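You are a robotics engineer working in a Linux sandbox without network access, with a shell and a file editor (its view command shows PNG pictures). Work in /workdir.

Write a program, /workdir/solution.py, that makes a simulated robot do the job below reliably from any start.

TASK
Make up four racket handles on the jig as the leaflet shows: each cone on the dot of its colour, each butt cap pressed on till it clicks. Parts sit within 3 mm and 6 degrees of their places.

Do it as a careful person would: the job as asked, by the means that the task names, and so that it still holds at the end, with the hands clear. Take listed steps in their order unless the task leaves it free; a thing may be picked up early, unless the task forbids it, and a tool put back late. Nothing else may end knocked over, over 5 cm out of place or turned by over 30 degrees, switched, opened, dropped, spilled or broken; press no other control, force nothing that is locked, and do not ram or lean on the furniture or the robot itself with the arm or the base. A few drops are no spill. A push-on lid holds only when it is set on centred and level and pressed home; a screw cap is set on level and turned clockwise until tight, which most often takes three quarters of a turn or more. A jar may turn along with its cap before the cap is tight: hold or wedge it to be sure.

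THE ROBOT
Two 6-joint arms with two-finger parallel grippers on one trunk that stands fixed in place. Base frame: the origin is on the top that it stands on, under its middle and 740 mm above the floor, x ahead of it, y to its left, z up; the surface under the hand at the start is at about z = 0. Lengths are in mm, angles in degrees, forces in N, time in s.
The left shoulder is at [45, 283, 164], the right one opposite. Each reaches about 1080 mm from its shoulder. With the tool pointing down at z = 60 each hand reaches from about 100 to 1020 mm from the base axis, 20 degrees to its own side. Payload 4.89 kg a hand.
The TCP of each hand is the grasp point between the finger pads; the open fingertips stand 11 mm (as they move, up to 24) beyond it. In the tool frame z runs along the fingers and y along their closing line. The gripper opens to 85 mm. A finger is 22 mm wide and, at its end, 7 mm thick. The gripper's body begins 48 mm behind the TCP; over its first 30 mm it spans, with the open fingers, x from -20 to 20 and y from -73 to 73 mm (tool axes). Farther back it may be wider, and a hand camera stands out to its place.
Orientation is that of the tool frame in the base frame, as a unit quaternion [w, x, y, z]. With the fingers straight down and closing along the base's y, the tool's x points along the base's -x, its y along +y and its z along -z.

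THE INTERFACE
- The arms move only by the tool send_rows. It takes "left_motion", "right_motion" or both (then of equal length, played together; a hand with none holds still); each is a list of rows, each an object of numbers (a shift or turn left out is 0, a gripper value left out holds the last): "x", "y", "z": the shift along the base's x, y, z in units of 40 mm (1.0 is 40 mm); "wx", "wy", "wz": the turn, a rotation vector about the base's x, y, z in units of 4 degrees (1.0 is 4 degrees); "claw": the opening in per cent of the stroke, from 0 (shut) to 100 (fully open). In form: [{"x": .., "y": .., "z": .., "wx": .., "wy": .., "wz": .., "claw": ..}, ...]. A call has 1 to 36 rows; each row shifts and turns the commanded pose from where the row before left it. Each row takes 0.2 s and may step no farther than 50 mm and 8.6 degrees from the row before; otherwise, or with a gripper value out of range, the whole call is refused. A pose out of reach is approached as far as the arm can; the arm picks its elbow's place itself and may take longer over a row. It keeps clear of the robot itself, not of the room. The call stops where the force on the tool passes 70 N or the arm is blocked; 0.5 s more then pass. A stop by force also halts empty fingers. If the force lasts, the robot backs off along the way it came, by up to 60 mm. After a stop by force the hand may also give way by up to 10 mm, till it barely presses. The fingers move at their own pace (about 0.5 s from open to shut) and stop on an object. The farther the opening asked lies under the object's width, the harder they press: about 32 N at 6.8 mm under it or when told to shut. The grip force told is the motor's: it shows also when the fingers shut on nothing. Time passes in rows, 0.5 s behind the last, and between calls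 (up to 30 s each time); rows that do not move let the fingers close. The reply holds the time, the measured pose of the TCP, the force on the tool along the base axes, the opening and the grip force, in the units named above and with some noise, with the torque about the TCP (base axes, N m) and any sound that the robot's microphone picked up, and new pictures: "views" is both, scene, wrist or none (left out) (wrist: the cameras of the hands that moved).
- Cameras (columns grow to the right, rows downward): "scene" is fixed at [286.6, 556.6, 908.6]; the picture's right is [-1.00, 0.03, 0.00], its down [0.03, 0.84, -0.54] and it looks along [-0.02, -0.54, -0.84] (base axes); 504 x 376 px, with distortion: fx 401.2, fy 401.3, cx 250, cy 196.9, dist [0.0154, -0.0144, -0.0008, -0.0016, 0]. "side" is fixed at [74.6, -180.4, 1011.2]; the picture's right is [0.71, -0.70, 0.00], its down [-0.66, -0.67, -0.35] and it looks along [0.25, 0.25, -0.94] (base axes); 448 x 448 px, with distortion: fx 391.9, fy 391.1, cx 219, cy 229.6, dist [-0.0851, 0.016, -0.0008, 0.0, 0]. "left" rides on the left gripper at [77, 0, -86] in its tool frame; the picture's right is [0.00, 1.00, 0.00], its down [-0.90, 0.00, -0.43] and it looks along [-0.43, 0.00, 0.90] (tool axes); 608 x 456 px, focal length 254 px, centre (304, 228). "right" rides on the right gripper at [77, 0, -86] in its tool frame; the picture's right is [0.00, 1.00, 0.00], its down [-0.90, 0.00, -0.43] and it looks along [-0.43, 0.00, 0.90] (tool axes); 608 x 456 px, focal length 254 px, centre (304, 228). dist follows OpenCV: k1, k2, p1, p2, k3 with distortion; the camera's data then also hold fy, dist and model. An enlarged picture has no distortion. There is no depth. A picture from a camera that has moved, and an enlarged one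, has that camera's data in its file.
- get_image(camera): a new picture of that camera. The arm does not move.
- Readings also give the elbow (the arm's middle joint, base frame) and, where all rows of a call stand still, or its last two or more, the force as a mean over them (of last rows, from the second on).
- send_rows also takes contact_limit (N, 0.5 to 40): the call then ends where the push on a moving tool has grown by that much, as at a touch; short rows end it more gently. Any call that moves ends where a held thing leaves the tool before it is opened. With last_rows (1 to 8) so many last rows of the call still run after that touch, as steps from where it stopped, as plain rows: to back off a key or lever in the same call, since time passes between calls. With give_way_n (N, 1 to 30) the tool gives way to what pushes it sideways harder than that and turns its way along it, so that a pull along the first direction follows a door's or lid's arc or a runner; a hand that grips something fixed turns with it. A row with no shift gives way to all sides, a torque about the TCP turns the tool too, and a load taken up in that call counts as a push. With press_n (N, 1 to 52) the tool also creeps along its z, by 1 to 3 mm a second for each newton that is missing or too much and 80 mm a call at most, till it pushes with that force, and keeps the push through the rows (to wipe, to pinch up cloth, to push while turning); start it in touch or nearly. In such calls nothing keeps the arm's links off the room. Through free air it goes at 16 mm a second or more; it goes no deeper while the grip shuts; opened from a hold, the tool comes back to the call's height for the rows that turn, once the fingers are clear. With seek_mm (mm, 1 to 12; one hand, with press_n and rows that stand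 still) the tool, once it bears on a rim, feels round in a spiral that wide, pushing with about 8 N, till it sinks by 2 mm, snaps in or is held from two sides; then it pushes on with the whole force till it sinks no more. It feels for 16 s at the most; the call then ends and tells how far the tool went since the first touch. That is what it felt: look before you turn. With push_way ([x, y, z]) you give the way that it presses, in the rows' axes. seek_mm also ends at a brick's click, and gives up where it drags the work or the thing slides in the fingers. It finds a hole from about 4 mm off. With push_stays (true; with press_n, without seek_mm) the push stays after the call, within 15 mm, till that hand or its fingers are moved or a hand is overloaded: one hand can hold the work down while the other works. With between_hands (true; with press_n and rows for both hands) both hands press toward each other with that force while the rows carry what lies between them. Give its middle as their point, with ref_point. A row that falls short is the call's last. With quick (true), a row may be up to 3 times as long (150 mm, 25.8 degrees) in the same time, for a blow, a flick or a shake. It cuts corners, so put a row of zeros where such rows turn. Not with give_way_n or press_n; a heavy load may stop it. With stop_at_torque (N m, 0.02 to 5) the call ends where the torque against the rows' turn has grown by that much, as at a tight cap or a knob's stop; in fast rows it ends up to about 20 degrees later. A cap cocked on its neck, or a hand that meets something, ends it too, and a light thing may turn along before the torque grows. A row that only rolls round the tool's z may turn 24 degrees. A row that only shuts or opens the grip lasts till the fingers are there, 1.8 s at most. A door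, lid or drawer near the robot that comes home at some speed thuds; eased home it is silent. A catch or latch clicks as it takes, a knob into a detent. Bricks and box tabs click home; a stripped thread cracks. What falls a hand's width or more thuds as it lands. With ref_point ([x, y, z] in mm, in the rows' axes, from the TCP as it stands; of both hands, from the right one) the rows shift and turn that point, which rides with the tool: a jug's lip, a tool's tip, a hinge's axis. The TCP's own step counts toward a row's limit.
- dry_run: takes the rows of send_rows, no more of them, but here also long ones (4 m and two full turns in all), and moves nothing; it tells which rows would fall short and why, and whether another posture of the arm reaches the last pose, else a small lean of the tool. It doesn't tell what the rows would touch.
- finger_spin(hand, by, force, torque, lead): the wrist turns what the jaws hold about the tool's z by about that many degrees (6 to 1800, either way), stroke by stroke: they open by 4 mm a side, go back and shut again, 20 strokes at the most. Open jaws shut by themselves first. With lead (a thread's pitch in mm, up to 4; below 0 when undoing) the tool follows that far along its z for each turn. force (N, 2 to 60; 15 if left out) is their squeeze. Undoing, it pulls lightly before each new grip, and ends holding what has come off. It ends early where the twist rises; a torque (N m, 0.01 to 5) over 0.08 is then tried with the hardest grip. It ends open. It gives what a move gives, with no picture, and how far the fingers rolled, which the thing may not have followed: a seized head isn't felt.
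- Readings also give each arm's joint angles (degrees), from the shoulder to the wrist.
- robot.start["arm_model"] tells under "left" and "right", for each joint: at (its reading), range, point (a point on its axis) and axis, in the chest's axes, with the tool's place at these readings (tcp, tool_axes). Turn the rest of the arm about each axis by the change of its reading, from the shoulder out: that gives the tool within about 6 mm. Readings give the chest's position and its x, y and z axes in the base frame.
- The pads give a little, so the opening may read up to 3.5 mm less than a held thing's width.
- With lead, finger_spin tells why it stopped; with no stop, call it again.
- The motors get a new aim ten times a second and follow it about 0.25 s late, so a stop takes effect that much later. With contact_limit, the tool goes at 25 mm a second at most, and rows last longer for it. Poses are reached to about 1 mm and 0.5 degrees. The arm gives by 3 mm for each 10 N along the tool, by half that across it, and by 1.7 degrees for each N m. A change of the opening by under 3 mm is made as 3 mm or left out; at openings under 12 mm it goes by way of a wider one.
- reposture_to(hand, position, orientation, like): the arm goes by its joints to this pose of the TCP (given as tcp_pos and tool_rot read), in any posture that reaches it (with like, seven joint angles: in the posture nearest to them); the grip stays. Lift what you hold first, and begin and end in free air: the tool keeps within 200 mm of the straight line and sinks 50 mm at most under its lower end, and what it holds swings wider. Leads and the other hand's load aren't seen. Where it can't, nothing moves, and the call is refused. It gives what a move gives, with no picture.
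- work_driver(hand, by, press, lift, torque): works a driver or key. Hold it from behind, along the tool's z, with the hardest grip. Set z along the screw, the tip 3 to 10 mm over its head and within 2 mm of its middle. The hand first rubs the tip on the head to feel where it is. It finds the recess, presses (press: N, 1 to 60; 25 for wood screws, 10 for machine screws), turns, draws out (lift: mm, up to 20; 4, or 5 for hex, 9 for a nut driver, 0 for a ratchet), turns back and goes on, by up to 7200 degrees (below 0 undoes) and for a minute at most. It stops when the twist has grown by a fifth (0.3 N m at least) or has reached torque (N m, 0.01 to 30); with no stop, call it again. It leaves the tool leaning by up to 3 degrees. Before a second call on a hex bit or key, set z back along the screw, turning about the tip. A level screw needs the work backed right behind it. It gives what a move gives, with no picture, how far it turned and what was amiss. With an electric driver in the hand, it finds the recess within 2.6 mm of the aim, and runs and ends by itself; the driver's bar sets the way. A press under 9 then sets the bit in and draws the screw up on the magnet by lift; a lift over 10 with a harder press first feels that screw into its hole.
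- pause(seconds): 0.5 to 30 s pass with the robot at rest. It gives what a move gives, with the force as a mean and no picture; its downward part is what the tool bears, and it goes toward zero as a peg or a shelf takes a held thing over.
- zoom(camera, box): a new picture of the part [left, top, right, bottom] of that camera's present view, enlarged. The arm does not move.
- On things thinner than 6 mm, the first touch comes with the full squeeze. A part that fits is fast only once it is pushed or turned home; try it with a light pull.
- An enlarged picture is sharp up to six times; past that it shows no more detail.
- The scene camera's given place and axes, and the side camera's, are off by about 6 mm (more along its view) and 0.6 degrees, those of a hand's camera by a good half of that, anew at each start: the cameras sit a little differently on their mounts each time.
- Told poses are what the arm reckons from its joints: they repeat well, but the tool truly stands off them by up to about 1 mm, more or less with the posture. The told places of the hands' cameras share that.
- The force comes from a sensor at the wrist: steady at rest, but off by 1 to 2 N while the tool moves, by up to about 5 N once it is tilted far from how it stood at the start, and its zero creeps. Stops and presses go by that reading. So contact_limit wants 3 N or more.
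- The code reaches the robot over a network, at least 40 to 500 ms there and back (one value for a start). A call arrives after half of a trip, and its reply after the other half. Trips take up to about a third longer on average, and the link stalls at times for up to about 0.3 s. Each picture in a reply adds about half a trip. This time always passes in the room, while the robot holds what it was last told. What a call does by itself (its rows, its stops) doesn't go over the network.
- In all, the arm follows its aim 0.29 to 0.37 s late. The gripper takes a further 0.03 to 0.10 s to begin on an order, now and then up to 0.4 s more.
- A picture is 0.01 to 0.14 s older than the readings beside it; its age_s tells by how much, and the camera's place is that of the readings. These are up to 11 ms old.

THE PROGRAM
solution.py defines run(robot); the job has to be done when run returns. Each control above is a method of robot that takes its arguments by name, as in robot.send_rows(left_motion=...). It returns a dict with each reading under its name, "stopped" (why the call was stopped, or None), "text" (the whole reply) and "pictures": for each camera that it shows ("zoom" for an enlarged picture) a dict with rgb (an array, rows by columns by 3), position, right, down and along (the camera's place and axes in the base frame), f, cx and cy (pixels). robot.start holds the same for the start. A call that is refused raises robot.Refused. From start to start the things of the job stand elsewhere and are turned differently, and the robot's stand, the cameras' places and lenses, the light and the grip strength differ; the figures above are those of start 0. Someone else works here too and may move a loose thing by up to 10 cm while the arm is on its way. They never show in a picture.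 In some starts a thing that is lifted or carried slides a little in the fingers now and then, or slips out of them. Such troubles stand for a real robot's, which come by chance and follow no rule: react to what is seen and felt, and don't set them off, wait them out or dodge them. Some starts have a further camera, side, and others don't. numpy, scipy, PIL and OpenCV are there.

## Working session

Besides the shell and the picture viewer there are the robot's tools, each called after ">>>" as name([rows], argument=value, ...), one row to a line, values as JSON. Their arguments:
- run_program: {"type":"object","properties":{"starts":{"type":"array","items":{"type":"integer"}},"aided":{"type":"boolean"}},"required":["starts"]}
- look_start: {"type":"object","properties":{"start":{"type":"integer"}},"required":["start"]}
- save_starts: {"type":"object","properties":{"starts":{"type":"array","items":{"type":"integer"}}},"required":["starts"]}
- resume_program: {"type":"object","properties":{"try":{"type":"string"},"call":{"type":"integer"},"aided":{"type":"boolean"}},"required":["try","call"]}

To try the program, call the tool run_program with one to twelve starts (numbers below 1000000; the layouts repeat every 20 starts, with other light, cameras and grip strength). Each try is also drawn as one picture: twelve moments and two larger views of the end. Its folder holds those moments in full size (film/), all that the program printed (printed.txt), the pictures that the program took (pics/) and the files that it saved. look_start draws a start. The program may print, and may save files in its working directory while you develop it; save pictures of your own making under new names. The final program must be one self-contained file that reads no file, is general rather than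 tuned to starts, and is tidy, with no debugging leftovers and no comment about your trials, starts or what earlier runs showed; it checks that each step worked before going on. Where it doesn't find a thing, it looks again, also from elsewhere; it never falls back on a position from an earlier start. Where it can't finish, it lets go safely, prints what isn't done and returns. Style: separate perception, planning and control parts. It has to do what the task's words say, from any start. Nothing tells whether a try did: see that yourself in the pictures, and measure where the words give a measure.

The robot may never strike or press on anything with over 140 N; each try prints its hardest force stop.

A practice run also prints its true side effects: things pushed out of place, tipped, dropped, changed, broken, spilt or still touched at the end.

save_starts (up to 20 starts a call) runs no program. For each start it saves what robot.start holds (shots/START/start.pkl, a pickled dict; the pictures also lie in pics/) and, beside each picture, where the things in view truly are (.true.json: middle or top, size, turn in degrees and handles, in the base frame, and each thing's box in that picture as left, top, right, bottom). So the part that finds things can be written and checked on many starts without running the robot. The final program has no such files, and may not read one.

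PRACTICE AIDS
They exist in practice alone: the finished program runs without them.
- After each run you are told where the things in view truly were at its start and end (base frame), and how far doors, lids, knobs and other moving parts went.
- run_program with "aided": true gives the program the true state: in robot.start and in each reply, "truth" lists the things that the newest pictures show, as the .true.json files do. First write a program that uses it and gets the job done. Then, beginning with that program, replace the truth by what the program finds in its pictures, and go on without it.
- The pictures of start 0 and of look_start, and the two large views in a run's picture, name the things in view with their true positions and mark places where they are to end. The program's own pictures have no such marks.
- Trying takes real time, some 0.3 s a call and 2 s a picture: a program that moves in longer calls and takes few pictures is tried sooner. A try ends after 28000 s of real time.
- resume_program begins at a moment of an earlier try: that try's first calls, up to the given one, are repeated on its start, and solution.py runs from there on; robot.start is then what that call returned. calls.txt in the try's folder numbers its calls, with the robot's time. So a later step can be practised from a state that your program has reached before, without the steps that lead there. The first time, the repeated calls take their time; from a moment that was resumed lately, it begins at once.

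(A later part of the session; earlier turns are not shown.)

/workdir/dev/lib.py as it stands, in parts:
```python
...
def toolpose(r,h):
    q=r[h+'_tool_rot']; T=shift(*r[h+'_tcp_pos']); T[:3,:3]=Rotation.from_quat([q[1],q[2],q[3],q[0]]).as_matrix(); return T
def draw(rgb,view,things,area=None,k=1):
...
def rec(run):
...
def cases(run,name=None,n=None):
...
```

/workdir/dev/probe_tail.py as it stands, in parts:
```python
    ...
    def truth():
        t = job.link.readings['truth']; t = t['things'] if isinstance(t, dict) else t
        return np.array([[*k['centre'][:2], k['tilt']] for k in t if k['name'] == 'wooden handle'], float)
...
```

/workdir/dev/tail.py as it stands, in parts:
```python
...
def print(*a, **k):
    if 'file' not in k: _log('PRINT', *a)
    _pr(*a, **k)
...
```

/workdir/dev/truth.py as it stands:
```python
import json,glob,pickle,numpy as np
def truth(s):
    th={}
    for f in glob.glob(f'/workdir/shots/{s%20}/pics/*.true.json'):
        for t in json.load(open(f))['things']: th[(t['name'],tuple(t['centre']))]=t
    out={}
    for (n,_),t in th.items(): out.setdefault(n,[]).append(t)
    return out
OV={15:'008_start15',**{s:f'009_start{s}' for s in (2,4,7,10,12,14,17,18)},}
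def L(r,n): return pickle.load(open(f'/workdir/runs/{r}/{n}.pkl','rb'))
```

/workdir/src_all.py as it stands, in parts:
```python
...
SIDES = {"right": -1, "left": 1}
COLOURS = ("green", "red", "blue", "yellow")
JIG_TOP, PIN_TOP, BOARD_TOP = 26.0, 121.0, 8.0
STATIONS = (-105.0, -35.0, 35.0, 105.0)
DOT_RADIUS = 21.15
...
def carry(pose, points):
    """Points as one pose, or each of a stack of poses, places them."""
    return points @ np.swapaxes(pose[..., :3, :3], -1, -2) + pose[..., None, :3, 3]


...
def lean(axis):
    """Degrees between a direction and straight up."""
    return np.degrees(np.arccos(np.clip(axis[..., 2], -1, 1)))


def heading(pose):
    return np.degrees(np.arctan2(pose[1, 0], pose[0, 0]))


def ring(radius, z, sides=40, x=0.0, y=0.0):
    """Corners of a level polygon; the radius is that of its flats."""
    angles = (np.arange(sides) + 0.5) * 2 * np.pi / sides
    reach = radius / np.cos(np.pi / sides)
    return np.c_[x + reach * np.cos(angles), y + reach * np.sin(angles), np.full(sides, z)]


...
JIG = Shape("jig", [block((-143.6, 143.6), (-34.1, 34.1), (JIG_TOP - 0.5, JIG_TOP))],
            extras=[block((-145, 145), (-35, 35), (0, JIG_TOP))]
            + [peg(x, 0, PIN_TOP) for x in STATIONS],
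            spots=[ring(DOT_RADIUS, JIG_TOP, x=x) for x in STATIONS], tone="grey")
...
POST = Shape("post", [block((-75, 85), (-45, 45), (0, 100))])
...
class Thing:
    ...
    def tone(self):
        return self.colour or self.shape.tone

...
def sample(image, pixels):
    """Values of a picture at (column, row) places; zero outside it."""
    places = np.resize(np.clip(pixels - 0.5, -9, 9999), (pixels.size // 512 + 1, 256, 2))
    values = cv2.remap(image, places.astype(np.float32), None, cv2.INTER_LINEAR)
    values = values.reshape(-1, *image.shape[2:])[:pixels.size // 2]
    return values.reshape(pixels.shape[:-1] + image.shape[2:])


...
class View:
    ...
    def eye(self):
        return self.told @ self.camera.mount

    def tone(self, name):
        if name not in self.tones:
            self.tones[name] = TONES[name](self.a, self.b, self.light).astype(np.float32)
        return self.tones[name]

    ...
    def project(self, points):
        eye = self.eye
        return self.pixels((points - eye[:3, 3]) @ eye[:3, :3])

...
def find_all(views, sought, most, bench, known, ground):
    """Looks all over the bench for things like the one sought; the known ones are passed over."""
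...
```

>>> run_program(starts=[21,23,25,27,28,29,37,33], aided=true)

```text
start 21: the program ran to its end; ended at 852 s after 464 calls; force stops 0; side effects: none; picture: runs/016_start21/film.png
truly, at the start (base frame, mm): handle jig middle [160.0, 75.0, 61.0], turned -90.0 degrees; handle cone middle [299.0, -170.0, 33.0], turned -152.0 degrees; wooden handle middle [200.0, 364.0, 83.0], turned 105.0 degrees; handle cone middle [193.0, -254.0, 33.0], turned -61.0 degrees; wooden handle middle [218.0, 294.0, 83.0], turned 105.0 degrees; handle cone middle [347.0, -177.0, 33.0], turned 48.0 degrees; wooden handle middle [277.0, 384.0, 83.0], turned 105.0 degrees; handle cone middle [231.0, -112.0, 25.0], turned -112.0 degrees; wooden handle middle [295.0, 314.0, 83.0], turned 105.0 degrees; butt cap middle [255.0, -267.0, 16.0], turned 71.0 degrees; butt cap middle [310.0, -281.0, 12.0], turned -131.0 degrees; butt cap middle [207.0, -159.0, 16.0], turned 90.0 degrees; butt cap middle [314.0, -110.0, 12.0], turned -179.0 degrees; handle leaflet middle [510.0, 88.0, 133.0], turned -91.0 degrees; cone board middle [250.0, -195.0, 17.0], turned -90.0 degrees; red t-shirt middle [267.0, -494.0, 32.0], its own corners (two of the hem, then the upper outer ends) [[346.0, -490.0, 1.0], [274.0, -498.0, 1.0], [218.0, -396.0, 1.0], [322.0, -571.0, 1.0]], the middle of its top edge [183.0, -472.0, 5.0], 21% lying open
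truly, at the end (base frame, mm): handle jig middle [160.0, 75.0, 61.0], turned -90.0 degrees; handle cone middle [160.0, 180.0, 51.0], turned -93.0 degrees; wooden handle middle [160.0, -30.0, 139.0], turned 90.0 degrees; handle cone middle [160.0, 110.0, 51.0], turned -58.0 degrees; wooden handle middle [160.0, 180.0, 139.0], turned 90.0 degrees; handle cone middle [160.0, 40.0, 51.0], turned 125.0 degrees; wooden handle middle [160.0, 40.0, 139.0], turned 90.0 degrees; handle cone middle [160.0, -30.0, 51.0], turned -95.0 degrees; wooden handle middle [160.0, 110.0, 139.0], turned 91.0 degrees; butt cap middle [160.0, 40.0, 211.0], turned 90.0 degrees; butt cap middle [160.0, 180.0, 211.0], turned 45.0 degrees; butt cap middle [160.0, -30.0, 211.0], turned 90.0 degrees; butt cap middle [160.0, 110.0, 212.0], turned -180.0 degrees; unwinder leaflet middle [529.0, -365.0, 813.0], turned -90.0 degrees
Trouble: the fingers have missed the handle
All four handles are made up.

start 23: the program ran to its end; ended at 730 s after 432 calls; force stops 0; side effects: none; picture: runs/016_start23/film.png
truly, at the start (base frame, mm): handle jig middle [206.0, 151.0, 61.0], turned -103.0 degrees; handle cone middle [360.0, -144.0, 33.0], turned -31.0 degrees; wooden handle middle [240.0, 431.0, 83.0], turned 90.0 degrees; handle cone middle [320.0, -195.0, 33.0], turned -84.0 degrees; wooden handle middle [240.0, 359.0, 83.0], turned 90.0 degrees; handle cone middle [391.0, -201.0, 33.0], turned 39.0 degrees; wooden handle middle [320.0, 431.0, 83.0], turned 90.0 degrees; handle cone middle [363.0, -87.0, 33.0], turned 128.0 degrees; wooden handle middle [320.0, 359.0, 83.0], turned 90.0 degrees; butt cap middle [202.0, -109.0, 16.0], turned 90.0 degrees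; butt cap middle [207.0, -212.0, 16.0], turned -154.0 degrees; butt cap middle [313.0, -47.0, 8.0], turned 167.0 degrees; butt cap middle [263.0, -56.0, 12.0], turned -91.0 degrees; handle leaflet middle [549.0, 138.0, 133.0], turned -91.0 degrees; cone board middle [300.0, -145.0, 17.0], turned -90.0 degrees; handle board middle [280.0, 395.0, 22.0], turned -90.0 degrees
truly, at the end (base frame, mm): handle jig middle [206.0, 151.0, 61.0], turned -103.0 degrees; handle cone middle [230.0, 253.0, 51.0], turned 5.0 degrees; wooden handle middle [230.0, 253.0, 139.0], turned -148.0 degrees; handle cone middle [213.0, 185.0, 51.0], turned -4.0 degrees; wooden handle middle [182.0, 49.0, 139.0], turned 77.0 degrees; handle cone middle [198.0, 117.0, 51.0], turned 62.0 degrees; wooden handle middle [214.0, 185.0, 139.0], turned 32.0 degrees; handle cone middle [182.0, 48.0, 51.0], turned 117.0 degrees; wooden handle middle [198.0, 117.0, 139.0], turned 77.0 degrees; butt cap middle [198.0, 117.0, 212.0], turned 122.0 degrees; butt cap middle [182.0, 49.0, 211.0], turned -148.0 degrees; butt cap middle [214.0, 185.0, 211.0], turned 167.0 degrees; butt cap middle [230.0, 253.0, 211.0], turned -103.0 degrees
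All four handles are made up.

start 25: the program ran to its end; ended at 876 s after 428 calls; force stops 0; side effects: none; picture: runs/016_start25/film.png
truly, at the start (base frame, mm): handle jig middle [219.0, 87.0, 61.0], turned 161.0 degrees; handle cone middle [388.0, -109.0, 33.0], turned 90.0 degrees; wooden handle middle [240.0, 431.0, 83.0], turned 90.0 degrees; handle cone middle [308.0, -181.0, 33.0], turned 90.0 degrees; wooden handle middle [240.0, 359.0, 83.0], turned 90.0 degrees; handle cone middle [367.0, -153.0, 33.0], turned -166.0 degrees; wooden handle middle [320.0, 431.0, 83.0], turned 90.0 degrees; handle cone middle [328.0, -83.0, 33.0], turned 165.0 degrees; wooden handle middle [320.0, 359.0, 83.0], turned 90.0 degrees; butt cap middle [416.0, 37.0, 8.0], turned -123.0 degrees; butt cap middle [373.0, -230.0, 12.0], turned 61.0 degrees; butt cap middle [257.0, -109.0, 16.0], turned 90.0 degrees; butt cap middle [257.0, -181.0, 16.0], turned 90.0 degrees; handle leaflet middle [565.0, 105.0, 133.0], turned -87.0 degrees; cone board middle [300.0, -145.0, 17.0], turned -90.0 degrees; handle board middle [280.0, 395.0, 22.0], turned -90.0 degrees
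truly, at the end (base frame, mm): handle jig middle [219.0, 87.0, 61.0], turned 161.0 degrees; handle cone middle [319.0, 53.0, 51.0], turned 81.0 degrees; wooden handle middle [120.0, 121.0, 139.0], turned 116.0 degrees; handle cone middle [252.0, 76.0, 51.0], turned 125.0 degrees; wooden handle middle [319.0, 53.0, 139.0], turned 71.0 degrees; handle cone middle [186.0, 99.0, 51.0], turned -124.0 degrees; wooden handle middle [186.0, 98.0, 139.0], turned 26.0 degrees; handle cone middle [120.0, 121.0, 51.0], turned -118.0 degrees; wooden handle middle [252.0, 76.0, 139.0], turned 71.0 degrees; butt cap middle [319.0, 53.0, 211.0], turned -109.0 degrees; butt cap middle [120.0, 121.0, 211.0], turned -154.0 degrees; butt cap middle [252.0, 75.0, 212.0], turned 116.0 degrees; butt cap middle [186.0, 98.0, 212.0], turned 116.0 degrees
All four handles are made up.

start 27: the program ran to its end; ended at 42 s after 38 calls; force stops 0; side effects: none; picture: runs/016_start27/film.png
truly, at the start (base frame, mm): handle jig middle [151.0, 44.0, 61.0], turned -100.0 degrees; handle cone middle [211.0, -147.0, 25.0], turned -19.0 degrees; wooden handle middle [203.0, 330.0, 83.0], turned 86.0 degrees; handle cone middle [276.0, -223.0, 33.0], turned -56.0 degrees; wooden handle middle [198.0, 259.0, 83.0], turned 86.0 degrees; handle cone middle [306.0, -285.0, 33.0], turned 56.0 degrees; wooden handle middle [283.0, 324.0, 83.0], turned 86.0 degrees; handle cone middle [320.0, -160.0, 25.0], turned 154.0 degrees; wooden handle middle [278.0, 252.0, 83.0], turned 86.0 degrees; butt cap middle [152.0, -209.0, 16.0], turned 90.0 degrees; butt cap middle [157.0, -361.0, 8.0], turned -133.0 degrees; butt cap middle [200.0, -229.0, 16.0], turned 168.0 degrees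; butt cap middle [207.0, -281.0, 16.0], turned 90.0 degrees; handle leaflet middle [519.0, 17.0, 133.0], turned -88.0 degrees
truly, at the end (base frame, mm): handle jig middle [151.0, 44.0, 61.0], turned -100.0 degrees; handle cone middle [206.0, -152.0, 25.0], turned -21.0 degrees; wooden handle middle [203.0, 330.0, 83.0], turned 86.0 degrees; handle cone middle [276.0, -223.0, 33.0], turned -56.0 degrees; wooden handle middle [198.0, 259.0, 83.0], turned 86.0 degrees; handle cone middle [306.0, -285.0, 33.0], turned 56.0 degrees; wooden handle middle [283.0, 324.0, 83.0], turned 86.0 degrees; handle cone middle [223.0, -142.0, 10.0], turned 5.0 degrees; wooden handle middle [278.0, 252.0, 83.0], turned 86.0 degrees; butt cap middle [152.0, -209.0, 16.0], turned 90.0 degrees; butt cap middle [157.0, -361.0, 8.0], turned -133.0 degrees; butt cap middle [200.0, -229.0, 16.0], turned 168.0 degrees; butt cap middle [207.0, -281.0, 16.0], turned 90.0 degrees
Trouble: the colours of the dots are not clear
Trouble: the colours of the dots are not clear
Trouble: the colours of the dots are not clear
Trouble: the colours of the dots are not clear
Not done: station 1 has no cone; station 2 has no cone; station 3 has no cone; station 4 has no cone; station 1 has no handle; station 2 has no handle; station 3 has no handle; station 4 has no handle; station 1 has no butt cap; station 2 has no butt cap; station 3 has no butt cap; station 4 has no butt cap

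start 28: the program ran to its end; ended at 733 s after 411 calls; force stops 0; side effects: none; picture: runs/016_start28/film.png
truly, at the start (base frame, mm): handle jig middle [210.0, 125.0, 61.0], turned -90.0 degrees; handle cone middle [363.0, -48.0, 25.0], turned 136.0 degrees; wooden handle middle [240.0, 431.0, 83.0], turned 90.0 degrees; handle cone middle [354.0, -195.0, 33.0], turned 29.0 degrees; wooden handle middle [240.0, 359.0, 83.0], turned 90.0 degrees; handle cone middle [377.0, -142.0, 33.0], turned 161.0 degrees; wooden handle middle [320.0, 431.0, 83.0], turned 90.0 degrees; handle cone middle [311.0, -114.0, 33.0], turned 90.0 degrees; wooden handle middle [320.0, 359.0, 83.0], turned 90.0 degrees; butt cap middle [215.0, -138.0, 16.0], turned 54.0 degrees; butt cap middle [236.0, -232.0, 13.0], turned 101.0 degrees; butt cap middle [300.0, -66.0, 13.0], turned 11.0 degrees; butt cap middle [260.0, -186.0, 16.0], turned 90.0 degrees; handle leaflet middle [570.0, 141.0, 133.0], turned -88.0 degrees; handle board middle [280.0, 395.0, 22.0], turned -90.0 degrees; cone board middle [303.0, -150.0, 17.0], turned -90.0 degrees
truly, at the end (base frame, mm): handle jig middle [210.0, 125.0, 61.0], turned -90.0 degrees; handle cone middle [210.0, 230.0, 51.0], turned 175.0 degrees; wooden handle middle [210.0, 230.0, 139.0], turned -180.0 degrees; handle cone middle [210.0, 160.0, 51.0], turned 78.0 degrees; wooden handle middle [210.0, 160.0, 139.0], turned 0.0 degrees; handle cone middle [210.0, 90.0, 51.0], turned -162.0 degrees; wooden handle middle [210.0, 20.0, 139.0], turned 0.0 degrees; handle cone middle [210.0, 20.0, 51.0], turned 118.0 degrees; wooden handle middle [210.0, 90.0, 139.0], turned 45.0 degrees; butt cap middle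 [210.0, 20.0, 211.0], turned 44.0 degrees; butt cap middle [210.0, 230.0, 211.0], turned -90.0 degrees; butt cap middle [210.0, 90.0, 211.0], turned 0.0 degrees; butt cap middle [210.0, 160.0, 211.0], turned 134.0 degrees
All four handles are made up.

start 29: the program ran to its end; ended at 750 s after 424 calls; force stops 0; side effects: none; picture: runs/016_start29/film.png
truly, at the start (base frame, mm): handle jig middle [160.0, 121.0, 61.0], turned 170.0 degrees; handle cone middle [249.0, -97.0, 25.0], turned -139.0 degrees; wooden handle middle [218.0, 378.0, 83.0], turned 87.0 degrees; handle cone middle [332.0, -102.0, 25.0], turned 49.0 degrees; wooden handle middle [214.0, 306.0, 83.0], turned 87.0 degrees; handle cone middle [338.0, -231.0, 33.0], turned 90.0 degrees; wooden handle middle [298.0, 373.0, 83.0], turned 87.0 degrees; handle cone middle [236.0, -155.0, 33.0], turned 0.0 degrees; wooden handle middle [294.0, 302.0, 83.0], turned 87.0 degrees; butt cap middle [142.0, -172.0, 16.0], turned -31.0 degrees; butt cap middle [152.0, -231.0, 16.0], turned 90.0 degrees; butt cap middle [204.0, -224.0, 16.0], turned -138.0 degrees; butt cap middle [320.0, -179.0, 16.0], turned -137.0 degrees; handle leaflet middle [513.0, 71.0, 133.0], turned -89.0 degrees; handle board middle [256.0, 340.0, 22.0], turned -93.0 degrees; cone board middle [250.0, -195.0, 17.0], turned -90.0 degrees
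truly, at the end (base frame, mm): handle jig middle [160.0, 121.0, 61.0], turned 170.0 degrees; handle cone middle [263.0, 102.0, 51.0], turned -130.0 degrees; wooden handle middle [263.0, 102.0, 139.0], turned 80.0 degrees; handle cone middle [194.0, 115.0, 51.0], turned 71.0 degrees; wooden handle middle [57.0, 140.0, 139.0], turned 80.0 degrees; handle cone middle [125.0, 128.0, 51.0], turned 150.0 degrees; wooden handle middle [194.0, 115.0, 139.0], turned 80.0 degrees; handle cone middle [57.0, 140.0, 51.0], turned 39.0 degrees; wooden handle middle [126.0, 128.0, 139.0], turned 80.0 degrees; butt cap middle [57.0, 140.0, 211.0], turned -55.0 degrees; butt cap middle [126.0, 128.0, 211.0], turned 125.0 degrees; butt cap middle [194.0, 115.0, 211.0], turned -99.0 degrees; butt cap middle [263.0, 102.0, 212.0], turned -100.0 degrees
All four handles are made up.

start 37: the program ran to its end; ended at 728 s after 442 calls; force stops 0; side effects: none; picture: runs/016_start37/film.png
truly, at the start (base frame, mm): handle jig middle [210.0, 175.0, 61.0], turned -90.0 degrees; handle cone middle [300.0, -4.0, 25.0], turned -157.0 degrees; wooden handle middle [240.0, 481.0, 83.0], turned 90.0 degrees; handle cone middle [351.0, -155.0, 33.0], turned -63.0 degrees; wooden handle middle [240.0, 409.0, 83.0], turned 90.0 degrees; handle cone middle [360.0, -39.0, 33.0], turned -144.0 degrees; wooden handle middle [320.0, 481.0, 83.0], turned 90.0 degrees; handle cone middle [308.0, -59.0, 33.0], turned 90.0 degrees; wooden handle middle [320.0, 409.0, 83.0], turned 90.0 degrees; butt cap middle [413.0, -8.0, 12.0], turned -94.0 degrees; butt cap middle [202.0, -131.0, 16.0], turned 90.0 degrees; butt cap middle [245.0, -39.0, 16.0], turned 122.0 degrees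; butt cap middle [257.0, -131.0, 16.0], turned 90.0 degrees; handle leaflet middle [564.0, 145.0, 133.0], turned -88.0 degrees; cone board middle [300.0, -95.0, 17.0], turned -90.0 degrees; handle board middle [280.0, 445.0, 22.0], turned -90.0 degrees
truly, at the end (base frame, mm): handle jig middle [210.0, 175.0, 61.0], turned -90.0 degrees; handle cone middle [210.0, 280.0, 51.0], turned -117.0 degrees; wooden handle middle [210.0, 280.0, 139.0], turned 180.0 degrees; handle cone middle [210.0, 210.0, 51.0], turned 134.0 degrees; wooden handle middle [210.0, 210.0, 139.0], turned -180.0 degrees; handle cone middle [210.0, 140.0, 51.0], turned -144.0 degrees; wooden handle middle [210.0, 140.0, 139.0], turned 180.0 degrees; handle cone middle [210.0, 70.0, 51.0], turned 98.0 degrees; wooden handle middle [210.0, 70.0, 139.0], turned 0.0 degrees; butt cap middle [210.0, 280.0, 211.0], turned -45.0 degrees; butt cap middle [210.0, 140.0, 211.0], turned 134.0 degrees; butt cap middle [210.0, 210.0, 211.0], turned 135.0 degrees; butt cap middle [210.0, 70.0, 211.0], turned 90.0 degrees
All four handles are made up.

start 33: the program ran to its end; ended at 741 s after 418 calls; force stops 0; side effects: none; picture: runs/016_start33/film.png
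truly, at the start (base frame, mm): handle jig middle [167.0, 168.0, 61.0], turned 5.0 degrees; handle cone middle [330.0, -251.0, 33.0], turned 8.0 degrees; wooden handle middle [292.0, 380.0, 83.0], turned 91.0 degrees; handle cone middle [266.0, -213.0, 33.0], turned 7.0 degrees; wooden handle middle [293.0, 308.0, 83.0], turned 91.0 degrees; handle cone middle [388.0, -231.0, 33.0], turned 90.0 degrees; wooden handle middle [372.0, 381.0, 83.0], turned 91.0 degrees; handle cone middle [340.0, -138.0, 33.0], turned 88.0 degrees; wooden handle middle [373.0, 309.0, 83.0], turned 91.0 degrees; butt cap middle [195.0, -176.0, 16.0], turned -153.0 degrees; butt cap middle [206.0, -248.0, 16.0], turned -169.0 degrees; butt cap middle [397.0, -101.0, 8.0], turned 18.0 degrees; butt cap middle [250.0, -113.0, 13.0], turned -98.0 degrees; handle leaflet middle [562.0, -4.0, 133.0], turned -92.0 degrees; handle board middle [332.0, 344.0, 22.0], turned -89.0 degrees; cone board middle [300.0, -195.0, 17.0], turned -90.0 degrees
truly, at the end (base frame, mm): handle jig middle [167.0, 168.0, 61.0], turned 5.0 degrees; handle cone middle [62.0, 159.0, 51.0], turned 72.0 degrees; wooden handle middle [132.0, 165.0, 139.0], turned 50.0 degrees; handle cone middle [132.0, 165.0, 51.0], turned 66.0 degrees; wooden handle middle [202.0, 171.0, 139.0], turned 50.0 degrees; handle cone middle [202.0, 171.0, 51.0], turned 140.0 degrees; wooden handle middle [271.0, 177.0, 139.0], turned 51.0 degrees; handle cone middle [271.0, 177.0, 51.0], turned 125.0 degrees; wooden handle middle [63.0, 159.0, 139.0], turned 5.0 degrees; butt cap middle [202.0, 171.0, 211.0], turned -175.0 degrees; butt cap middle [271.0, 177.0, 211.0], turned -129.0 degrees; butt cap middle [63.0, 159.0, 211.0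], turned 5.0 degrees; butt cap middle [132.0, 165.0, 211.0], turned -85.0 degrees
All four handles are made up.
```

```bash
cd /workdir && cat runs/016_start27/log.txt | cut -c1-200 | head -20; cat > dev/r4.py <<'E'
from lib import *
name,n,(views,b),truth=next(cases('016_start27','survey'))
print(views[0].camera.balance,views[3].camera.balance)
fixed=[Thing(POST,np.eye(4))]+b.clutter
jigs=find_all(views,Thing(JIG,None),1,b,fixed,flat); j=jigs[0]; print(j.centre,heading(j.pose),j.score,b.low,b.high)
for v in views:
    print([[round(float(sample(v.tone(c),v.project(carry(j.pose,ring(.75*DOT_RADIUS,JIG_TOP,x=x)))).mean()),2) for c in COLOURS] for x in STATIONS])
ims=[draw(v.rgb,v,[j]) for v in views]
cv2.imwrite('v/a.png',np.vstack([np.hstack(ims[:3]),np.hstack(ims[3:6])]))
E
python dev/r4.py
```

```text
[  1    2s]      right {} [279.7, -220.3, 324.5] F [0.4, -0.6, -0.6] w 85.2  ['head pan, tilt: [-6.4, 68.4]']
[  2    3s]      right {} [250.2, -220.4, 600.0] F [0.0, -0.1, -0.3] w 85.2  ['head pan, tilt: [-6.4, 68.4]']
[  3    5s]      right {} [127.2, -188.8, 680.0] F [0.3, -0.1, 0.1] w 85.2  ['head pan, tilt: [-6.4, 68.4]']
[  4    7s]      left {} [279.1, 219.7, 299.6] F [0.8, 0.0, 0.2] w 85.2  ['head pan, tilt: [-6.4, 68.4]']
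[  5    8s]      left {} [250.3, 220.0, 600.0] F [-0.1, 0.4, -0.7] w 85.2  ['head pan, tilt: [-6.4, 68.4]']
[  6   10s]      left {} [127.5, 188.5, 680.2] F [0.2, 0.3, -0.6] w 85.2  ['head pan, tilt: [-6.4, 68.4]']
[ 14   42s]    survey TROUBLE the colours of the dots are not clear
[ 14   42s] PRINT Trouble: the colours of the dots are not clear
[ 22   58s]    survey TROUBLE the colours of the dots are not clear
[ 22   58s] PRINT Trouble: the colours of the dots are not clear
[ 30   74s]    survey TROUBLE the colours of the dots are not clear
[ 30   74s] PRINT Trouble: the colours of the dots are not clear
[ 38   91s]    survey TROUBLE the colours of the dots are not clear
[ 38   91s] PRINT Trouble: the colours of the dots are not clear
[ 38   91s] PRINT Not done: station 1 has no cone; station 2 has no cone; station 3 has no cone; station 4 has no cone; station 1 has no handle; station 2 has no handle; station 3 has no handle; stati
[175.89 147.85 106.3 ] [171.95 153.04 114.13]
[153.63  50.5   25.75] 80.04809334240426 0.7512172056144779 [ -60. -666.] [654. 726.]
[[0.0, 0.0, 0.0, 0.0], [0.0, 0.0, 0.0, 0.0], [0.0, 0.0, 0.0, 0.0], [0.0, 0.0, 0.0, 0.0]]
[[0.0, 0.0, 0.0, 0.93], [0.0, 0.0, 0.93, 0.0], [0.0, 0.52, 0.13, 0.0], [0.03, 0.0, 0.29, 0.01]]
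[[0.0, 0.0, 0.0, 0.93], [0.0, 0.0, 0.93, 0.0], [0.0, 0.52, 0.13, 0.0], [0.03, 0.0, 0.3, 0.01]]
[[0.0, 0.0, 0.13, 0.49], [0.0, 0.0, 0.56, 0.0], [0.0, 0.23, 0.21, 0.0], [0.0, 0.0, 0.29, 0.0]]
[[0.0, 0.0, 0.13, 0.5], [0.0, 0.0, 0.55, 0.0], [0.0, 0.23, 0.21, 0.0], [0.0, 0.0, 0.29, 0.0]]
[[0.0, 0.0, 0.0, 0.0], [0.0, 0.0, 0.0, 0.0], [0.0, 0.0, 0.0, 0.0], [0.0, 0.0, 0.07, 0.0]]
```

View /workdir/v/a.png

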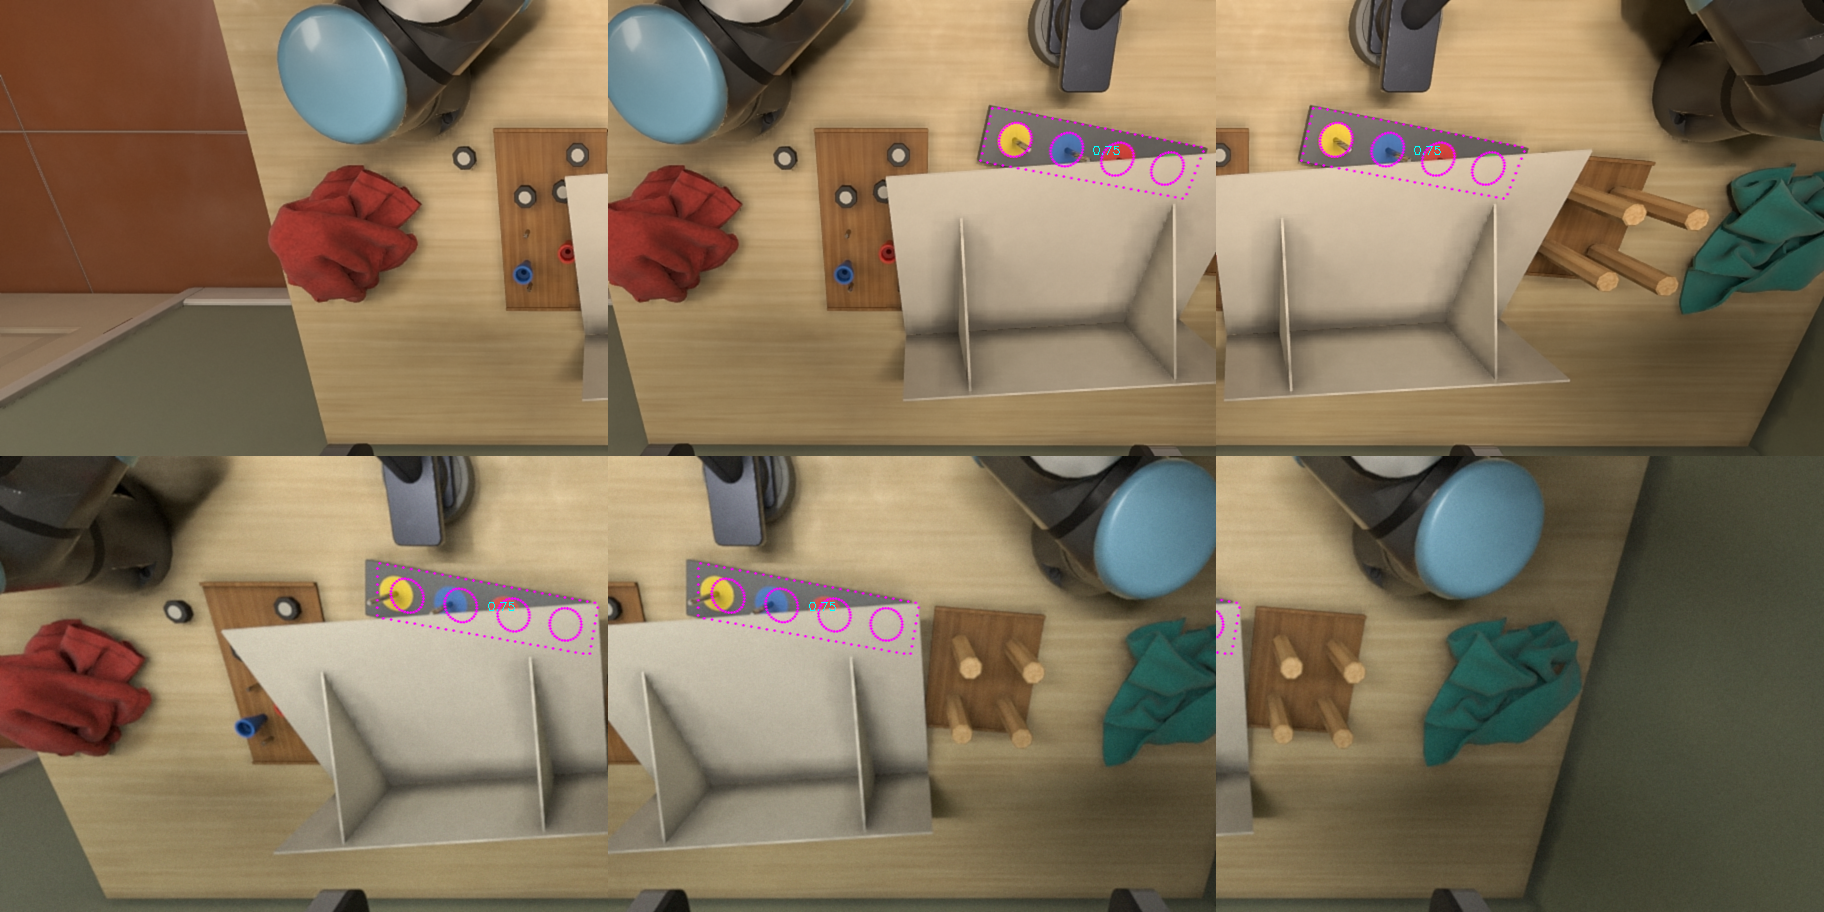

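View /workdir/runs/016_start27/film.png

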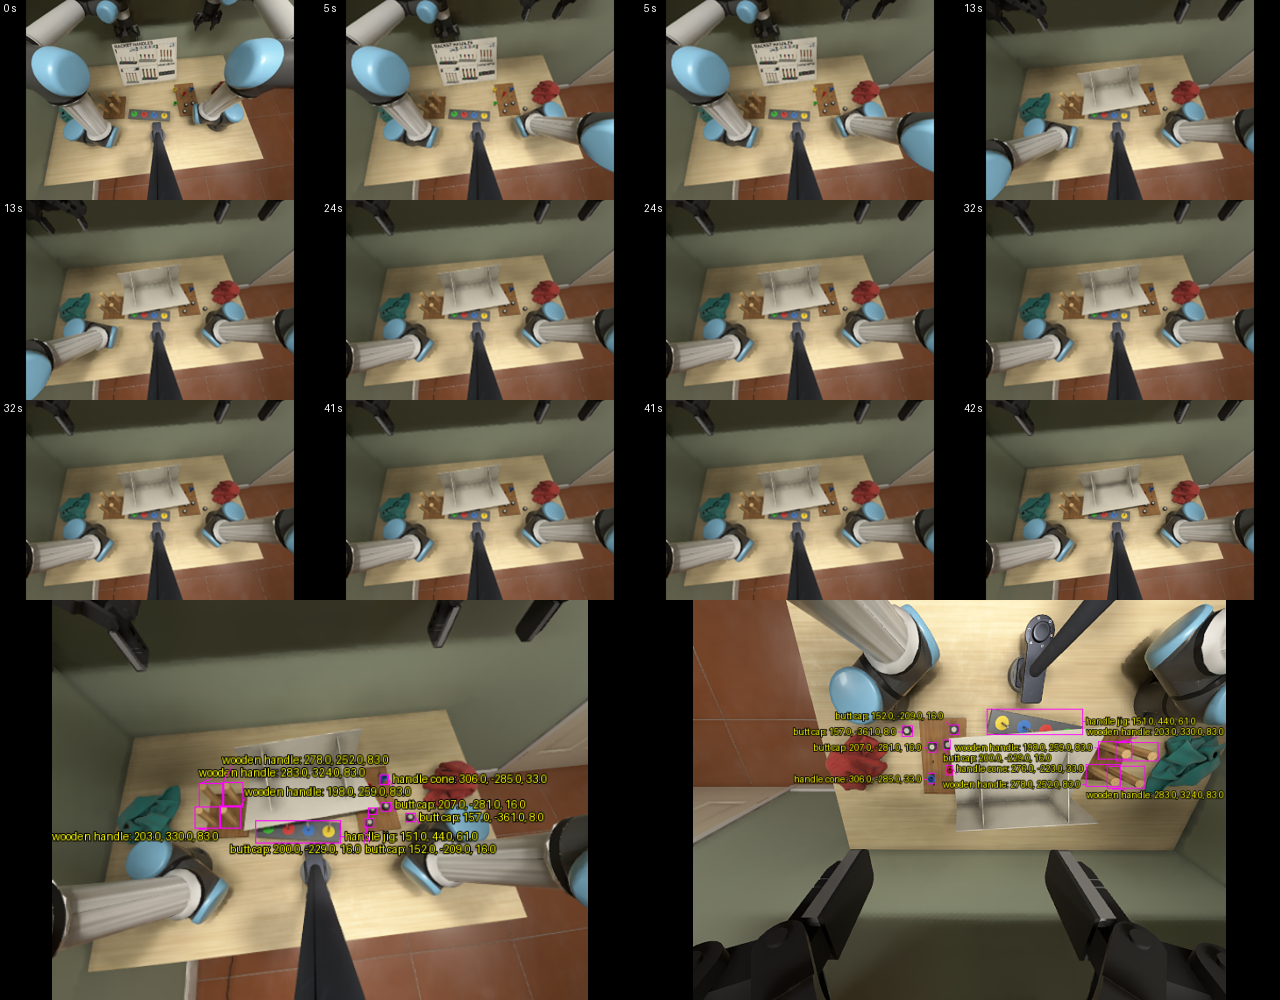

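```bash
cd /workdir && cat > dev/r5.py <<'E'
from lib import *
for run in ('016_start27','016_start21','016_start29'):
  R=rec(run); print(run)
  for n in range(0,8):
    c,a,r=R[n]
    T=r.get('truth') or []; T=T['things'] if isinstance(T,dict) else T
    print(n,c,r.get('time'),r['right_tcp_pos'],r['left_tcp_pos'],r['right_ft_force'],r['left_ft_force'],[(k['centre'],k['size'],k['tilt']) for k in T if 'handle leaflet' in k['name']],[l for l in r['text'].splitlines() if 'heard' in l])
E
python dev/r5.py; cat runs/016_start27/printed.txt | head; ls runs/016_start27/film runs/016_start27/pics | head -40
```

```text
016_start27
0 start 0.0 [557.9, -343.2, 324.5] [591.0, 117.0, 263.6] [0.1, 0.2, 0.0] [0.1, -0.1, 0.0] [([519.0, 17.0, 133.0], [420.0, 193.0, 265.0], 0)] []
1 send_rows 2.7 [279.7, -220.3, 324.5] [590.9, 116.9, 263.6] [0.4, -0.6, -0.6] [0.0, 0.6, -0.3] [([519.0, 17.0, 133.0], [420.0, 193.0, 265.0], 0)] []
2 send_rows 5.2 [250.2, -220.4, 600.0] [591.0, 117.0, 263.6] [0.0, -0.1, -0.3] [0.0, 0.6, -0.3] [([519.0, 17.0, 133.0], [420.0, 193.0, 265.0], 0)] []
3 send_rows 7.1 [127.2, -188.8, 680.0] [590.9, 116.9, 263.6] [0.3, -0.1, 0.1] [-0.1, 0.5, 0.1] [([519.0, 17.0, 133.0], [420.0, 193.0, 265.0], 0)] []
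4 send_rows 10.0 [127.3, -188.7, 680.0] [279.1, 219.7, 299.6] [0.2, -0.1, 0.0] [0.8, 0.0, 0.2] [([278.0, -1.0, 92.0], [420.0, 193.0, 265.0], 92)] []
5 send_rows 12.7 [127.4, -188.8, 680.0] [250.3, 220.0, 600.0] [0.5, -0.1, -0.2] [-0.1, 0.4, -0.7] [] []
6 send_rows 14.6 [127.3, -188.7, 680.1] [127.5, 188.5, 680.2] [0.7, -0.2, -0.2] [0.2, 0.3, -0.6] [] []
Trouble: the colours of the dots are not clear
Trouble: the colours of the dots are not clear
Trouble: the colours of the dots are not clear
Trouble: the colours of the dots are not clear
Not done: station 1 has no cone; station 2 has no cone; station 3 has no cone; station 4 has no cone; station 1 has no handle; station 2 has no handle; station 3 has no handle; station 4 has no handle; station 1 has no butt cap; station 2 has no butt cap; station 3 has no butt cap; station 4 has no butt cap
runs/016_start27/film:
00_0s.png
01_5s.png
02_5s.png
03_13s.png
04_13s.png
05_24s.png
06_24s.png
07_32s.png
08_32s.png
09_41s.png
10_41s.png
11_42s.png

runs/016_start27/pics:
000_left.json
000_left.png
000_right.json
000_right.png
000_scene.json
000_scene.png
000_side.json
000_side.png
009_right.json
009_right.png
010_zoom.json
010_zoom.png
011_zoom.json
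011_zoom.png
012_zoom.json
012_zoom.png
013_left.json
013_left.png
014_zoom.json
014_zoom.png
015_zoom.json
015_zoom.png
016_zoom.json
016_zoom.png
017_right.jsonTraceback (most recent call last):
  File "/workdir/dev/r5.py", line 7, in <module>
    print(n,c,r.get('time'),r['right_tcp_pos'],r['left_tcp_pos'],r['right_ft_force'],r['left_ft_force'],[(k['centre'],k['size'],k['tilt']) for k in T if 'handle leaflet' in k['name']],[l for l in r['text'].splitlines() if 'heard' in l])
                            ~^^^^^^^^^^^^^^^^^
KeyError: 'right_tcp_pos'
```

```bash
cd /workdir && cat > dev/r6.py <<'E'
from lib import *
S=[(f.split('/')[-2],pickle.load(open(f,'rb'))) for f in sorted(glob.glob('/workdir/shots/*/start.pkl'))]
S+=[(f.split('/')[-2],pickle.load(open(f,'rb'))[2]) for f in sorted(glob.glob('/workdir/runs/01[36]*/rec.pkl'))]
for n,st in S:
    s=int(n.split('start')[-1]); lf=truth(s)['handle leaflet'][0]['centre']
    print(n,'leaf',lf[:2],'R',st['right_tcp_pos'],'L',st['left_tcp_pos'],[round(lean(-toolpose(st,h)[:3,2])) for h in SIDES],[round(heading(toolpose(st,h))) for h in SIDES])
E
python dev/r6.py; cat runs/016_start21/log.txt | grep -v "head pan" | grep -n -B8 -A6 "missed" | cut -c1-200
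```

```text
0 leaf [607.0, 71.0] R [546.6, -269.0, 256.8] L [548.0, 232.1, 316.3] [0, 0] [180, -180]
1 leaf [510.0, 88.0] R [513.1, -282.1, 271.6] L [527.0, 193.4, 281.0] [0, 0] [180, 180]
10 leaf [649.0, 87.0] R [653.4, -281.8, 271.7] L [514.7, 223.3, 349.0] [0, 0] [180, 180]
11 leaf [560.0, 59.0] R [513.1, -281.9, 272.0] L [532.8, 342.9, 284.8] [0, 0] [180, 180]
12 leaf [568.0, -38.0] R [513.3, -281.7, 272.5] L [507.9, 238.5, 358.1] [0, 0] [-180, 180]
13 leaf [562.0, -4.0] R [547.8, -118.7, 307.3] L [630.8, 348.7, 285.1] [0, 0] [180, 180]
14 leaf [500.0, 51.0] R [512.6, -282.0, 272.2] L [515.8, 220.7, 314.4] [0, 0] [180, 180]
15 leaf [661.0, -106.0] R [494.4, -595.2, 257.4] L [474.6, 4.1, 276.2] [0, 0] [180, 180]
16 leaf [654.0, 149.0] R [473.4, -33.2, 351.8] L [489.6, 345.8, 274.7] [0, 0] [-180, 180]
17 leaf [564.0, 145.0] R [552.7, -99.2, 278.9] L [581.9, 431.4, 327.7] [0, 0] [180, 180]
18 leaf [507.0, -47.0] R [469.4, -550.3, 277.8] L [474.5, -5.3, 229.8] [0, 0] [180, 180]
19 leaf [512.0, -60.0] R [420.5, -592.1, 282.2] L [474.5, -9.1, 229.5] [0, 0] [-180, 180]
2 leaf [561.0, 75.0] R [557.3, -65.6, 337.9] L [520.1, 452.7, 350.9] [0, 0] [180, 180]
3 leaf [549.0, 138.0] R [559.4, -43.3, 278.1] L [549.2, 420.9, 252.1] [0, 0] [180, 180]
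4 leaf [513.0, 81.0] R [370.6, -118.6, 358.0] L [531.5, 274.3, 286.6] [0, 0] [-180, 180]
5 leaf [565.0, 105.0] R [554.4, -86.4, 290.4] L [621.2, 380.1, 268.9] [0, 0] [180, 180]
7 leaf [519.0, 17.0] R [476.3, -296.8, 253.3] L [471.8, 51.3, 271.5] [0, 0] [180, 180]
8 leaf [570.0, 141.0] R [528.9, -186.9, 304.1] L [575.6, 348.5, 251.9] [0, 0] [180, 180]
9 leaf [510.0, 72.0] R [585.6, -183.4, 249.4] L [470.0, 305.9, 255.8] [0, 0] [180, 180]
013_start22 leaf [561.0, 75.0] R [555.3, -81.1, 258.2] L [545.4, 333.0, 295.9] [0, 0] [180, -180]
013_start24 leaf [513.0, 81.0] R [371.3, -113.2, 355.8] L [463.8, 315.8, 337.7] [0, 0] [180, 180]
013_start32 leaf [568.0, -38.0] R [513.2, -281.7, 272.1] L [531.8, 179.5, 351.0] [0, 0] [180, 180]
013_start34 leaf [500.0, 51.0] R [513.5, -282.4, 271.9] L [521.1, 208.3, 250.1] [0, 0] [180, -180]
016_start21 leaf [510.0, 88.0] R [513.4, -281.7, 271.9] L [541.6, 146.4, 333.1] [0, 0] [180, 180]
016_start23 leaf [549.0, 138.0] R [556.7, -70.3, 249.6] L [546.0, 432.7, 350.5] [0, 0] [180, 180]
016_start25 leaf [565.0, 105.0] R [549.8, -113.3, 251.3] L [503.9, 361.5, 341.7] [0, 0] [180, 180]
016_start27 leaf [519.0, 17.0] R [557.9, -343.2, 324.5] L [591.0, 117.0, 263.6] [0, 0] [180, 180]
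016_start28 leaf [570.0, 141.0] R [537.5, -161.2, 328.5] L [508.4, 236.6, 264.5] [0, 0] [180, 180]
016_start29 leaf [510.0, 72.0] R [545.6, -129.9, 266.2] L [475.3, 297.6, 287.3] [0, 0] [180, 180]
016_start33 leaf [562.0, -4.0] R [551.5, -102.7, 340.8] L [502.7, 354.3, 330.1] [0, 0] [180, 180]
016_start37 leaf [564.0, 145.0] R [559.8, -42.6, 331.1] L [561.0, 410.3, 341.3] [0, 0] [180, 180]
117-[239  495s]   plan None
118-[243  499s]     track True handle [255.4 272.7  20. ] h-74.9 t88.7 s0.77 ERR [ 39.4 -20.3 -63. ] yaw 0.1 tilt 0 moved [-3.9 -2.3 -0. ]
119-[244  500s]   examine handle [256.9 271.7  25. ] h105.8 t93.9 s0.58 ERR [ 40.9 -21.3 -58. ] yaw 0.8 tilt 0
120-[244  500s]   plan None
121-[247  505s]   plan right c5.0 g1.2 open39 lean5 pick3.3 [319.1 288.4  43.8]
122-[248  505s]     track True handle [259.5 276.2  25. ] h104.7 t94.7 s0.85 ERR [ 43.5 -16.8 -58. ] yaw -0.3 tilt 0 moved [ 2.7  4.5 -0. ]
123-[249  506s]   examine handle [259.  275.8  22.9] h8.4 t93.8 s0.73 ERR [ 43.  -17.2 -60.1] yaw -6.6 tilt 0
124-[251  509s]   plan right c4.8 g1.2 open39 lean4 pick3.2 [321.3 292.3  41.9]
125:[256  518s] PRINT Trouble: the fingers have missed the handle
126-[268  542s] survey True [ -60. -594.] [636. 750.] ['yellow', 'blue', 'red', 'green'] [('leaflet', array([414.,  93.])), ('heap', array([ 267., -498.])), ('heap', array([267., 633.]))]
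127-[268  542s]       jig [159.2  76.   25.8] h90.0 t0.0 s0.76 ERR [ -0.8   1.  -35.2] yaw -0.0 tilt 0
128-[268  542s]       cone board [ 249.6 -194.3    4. ] h0.4 t0.0 s0.94
129-[268  542s]       handle board [245.8 339.4   4. ] h14.8 t0.0 s0.99
130-[268  542s]       handle [211.9 294.2  83. ] h1.2 t0.7 s0.95 ERR [-4.1  1.2 -0. ] yaw -13.8 tilt 0
131-[268  542s]       butt cap [ 313.1 -108.4   11.5] h4.7 t16.7 s1.00 ERR [-0.9  1.6 -0.5] yaw 3.7 tilt 21
```

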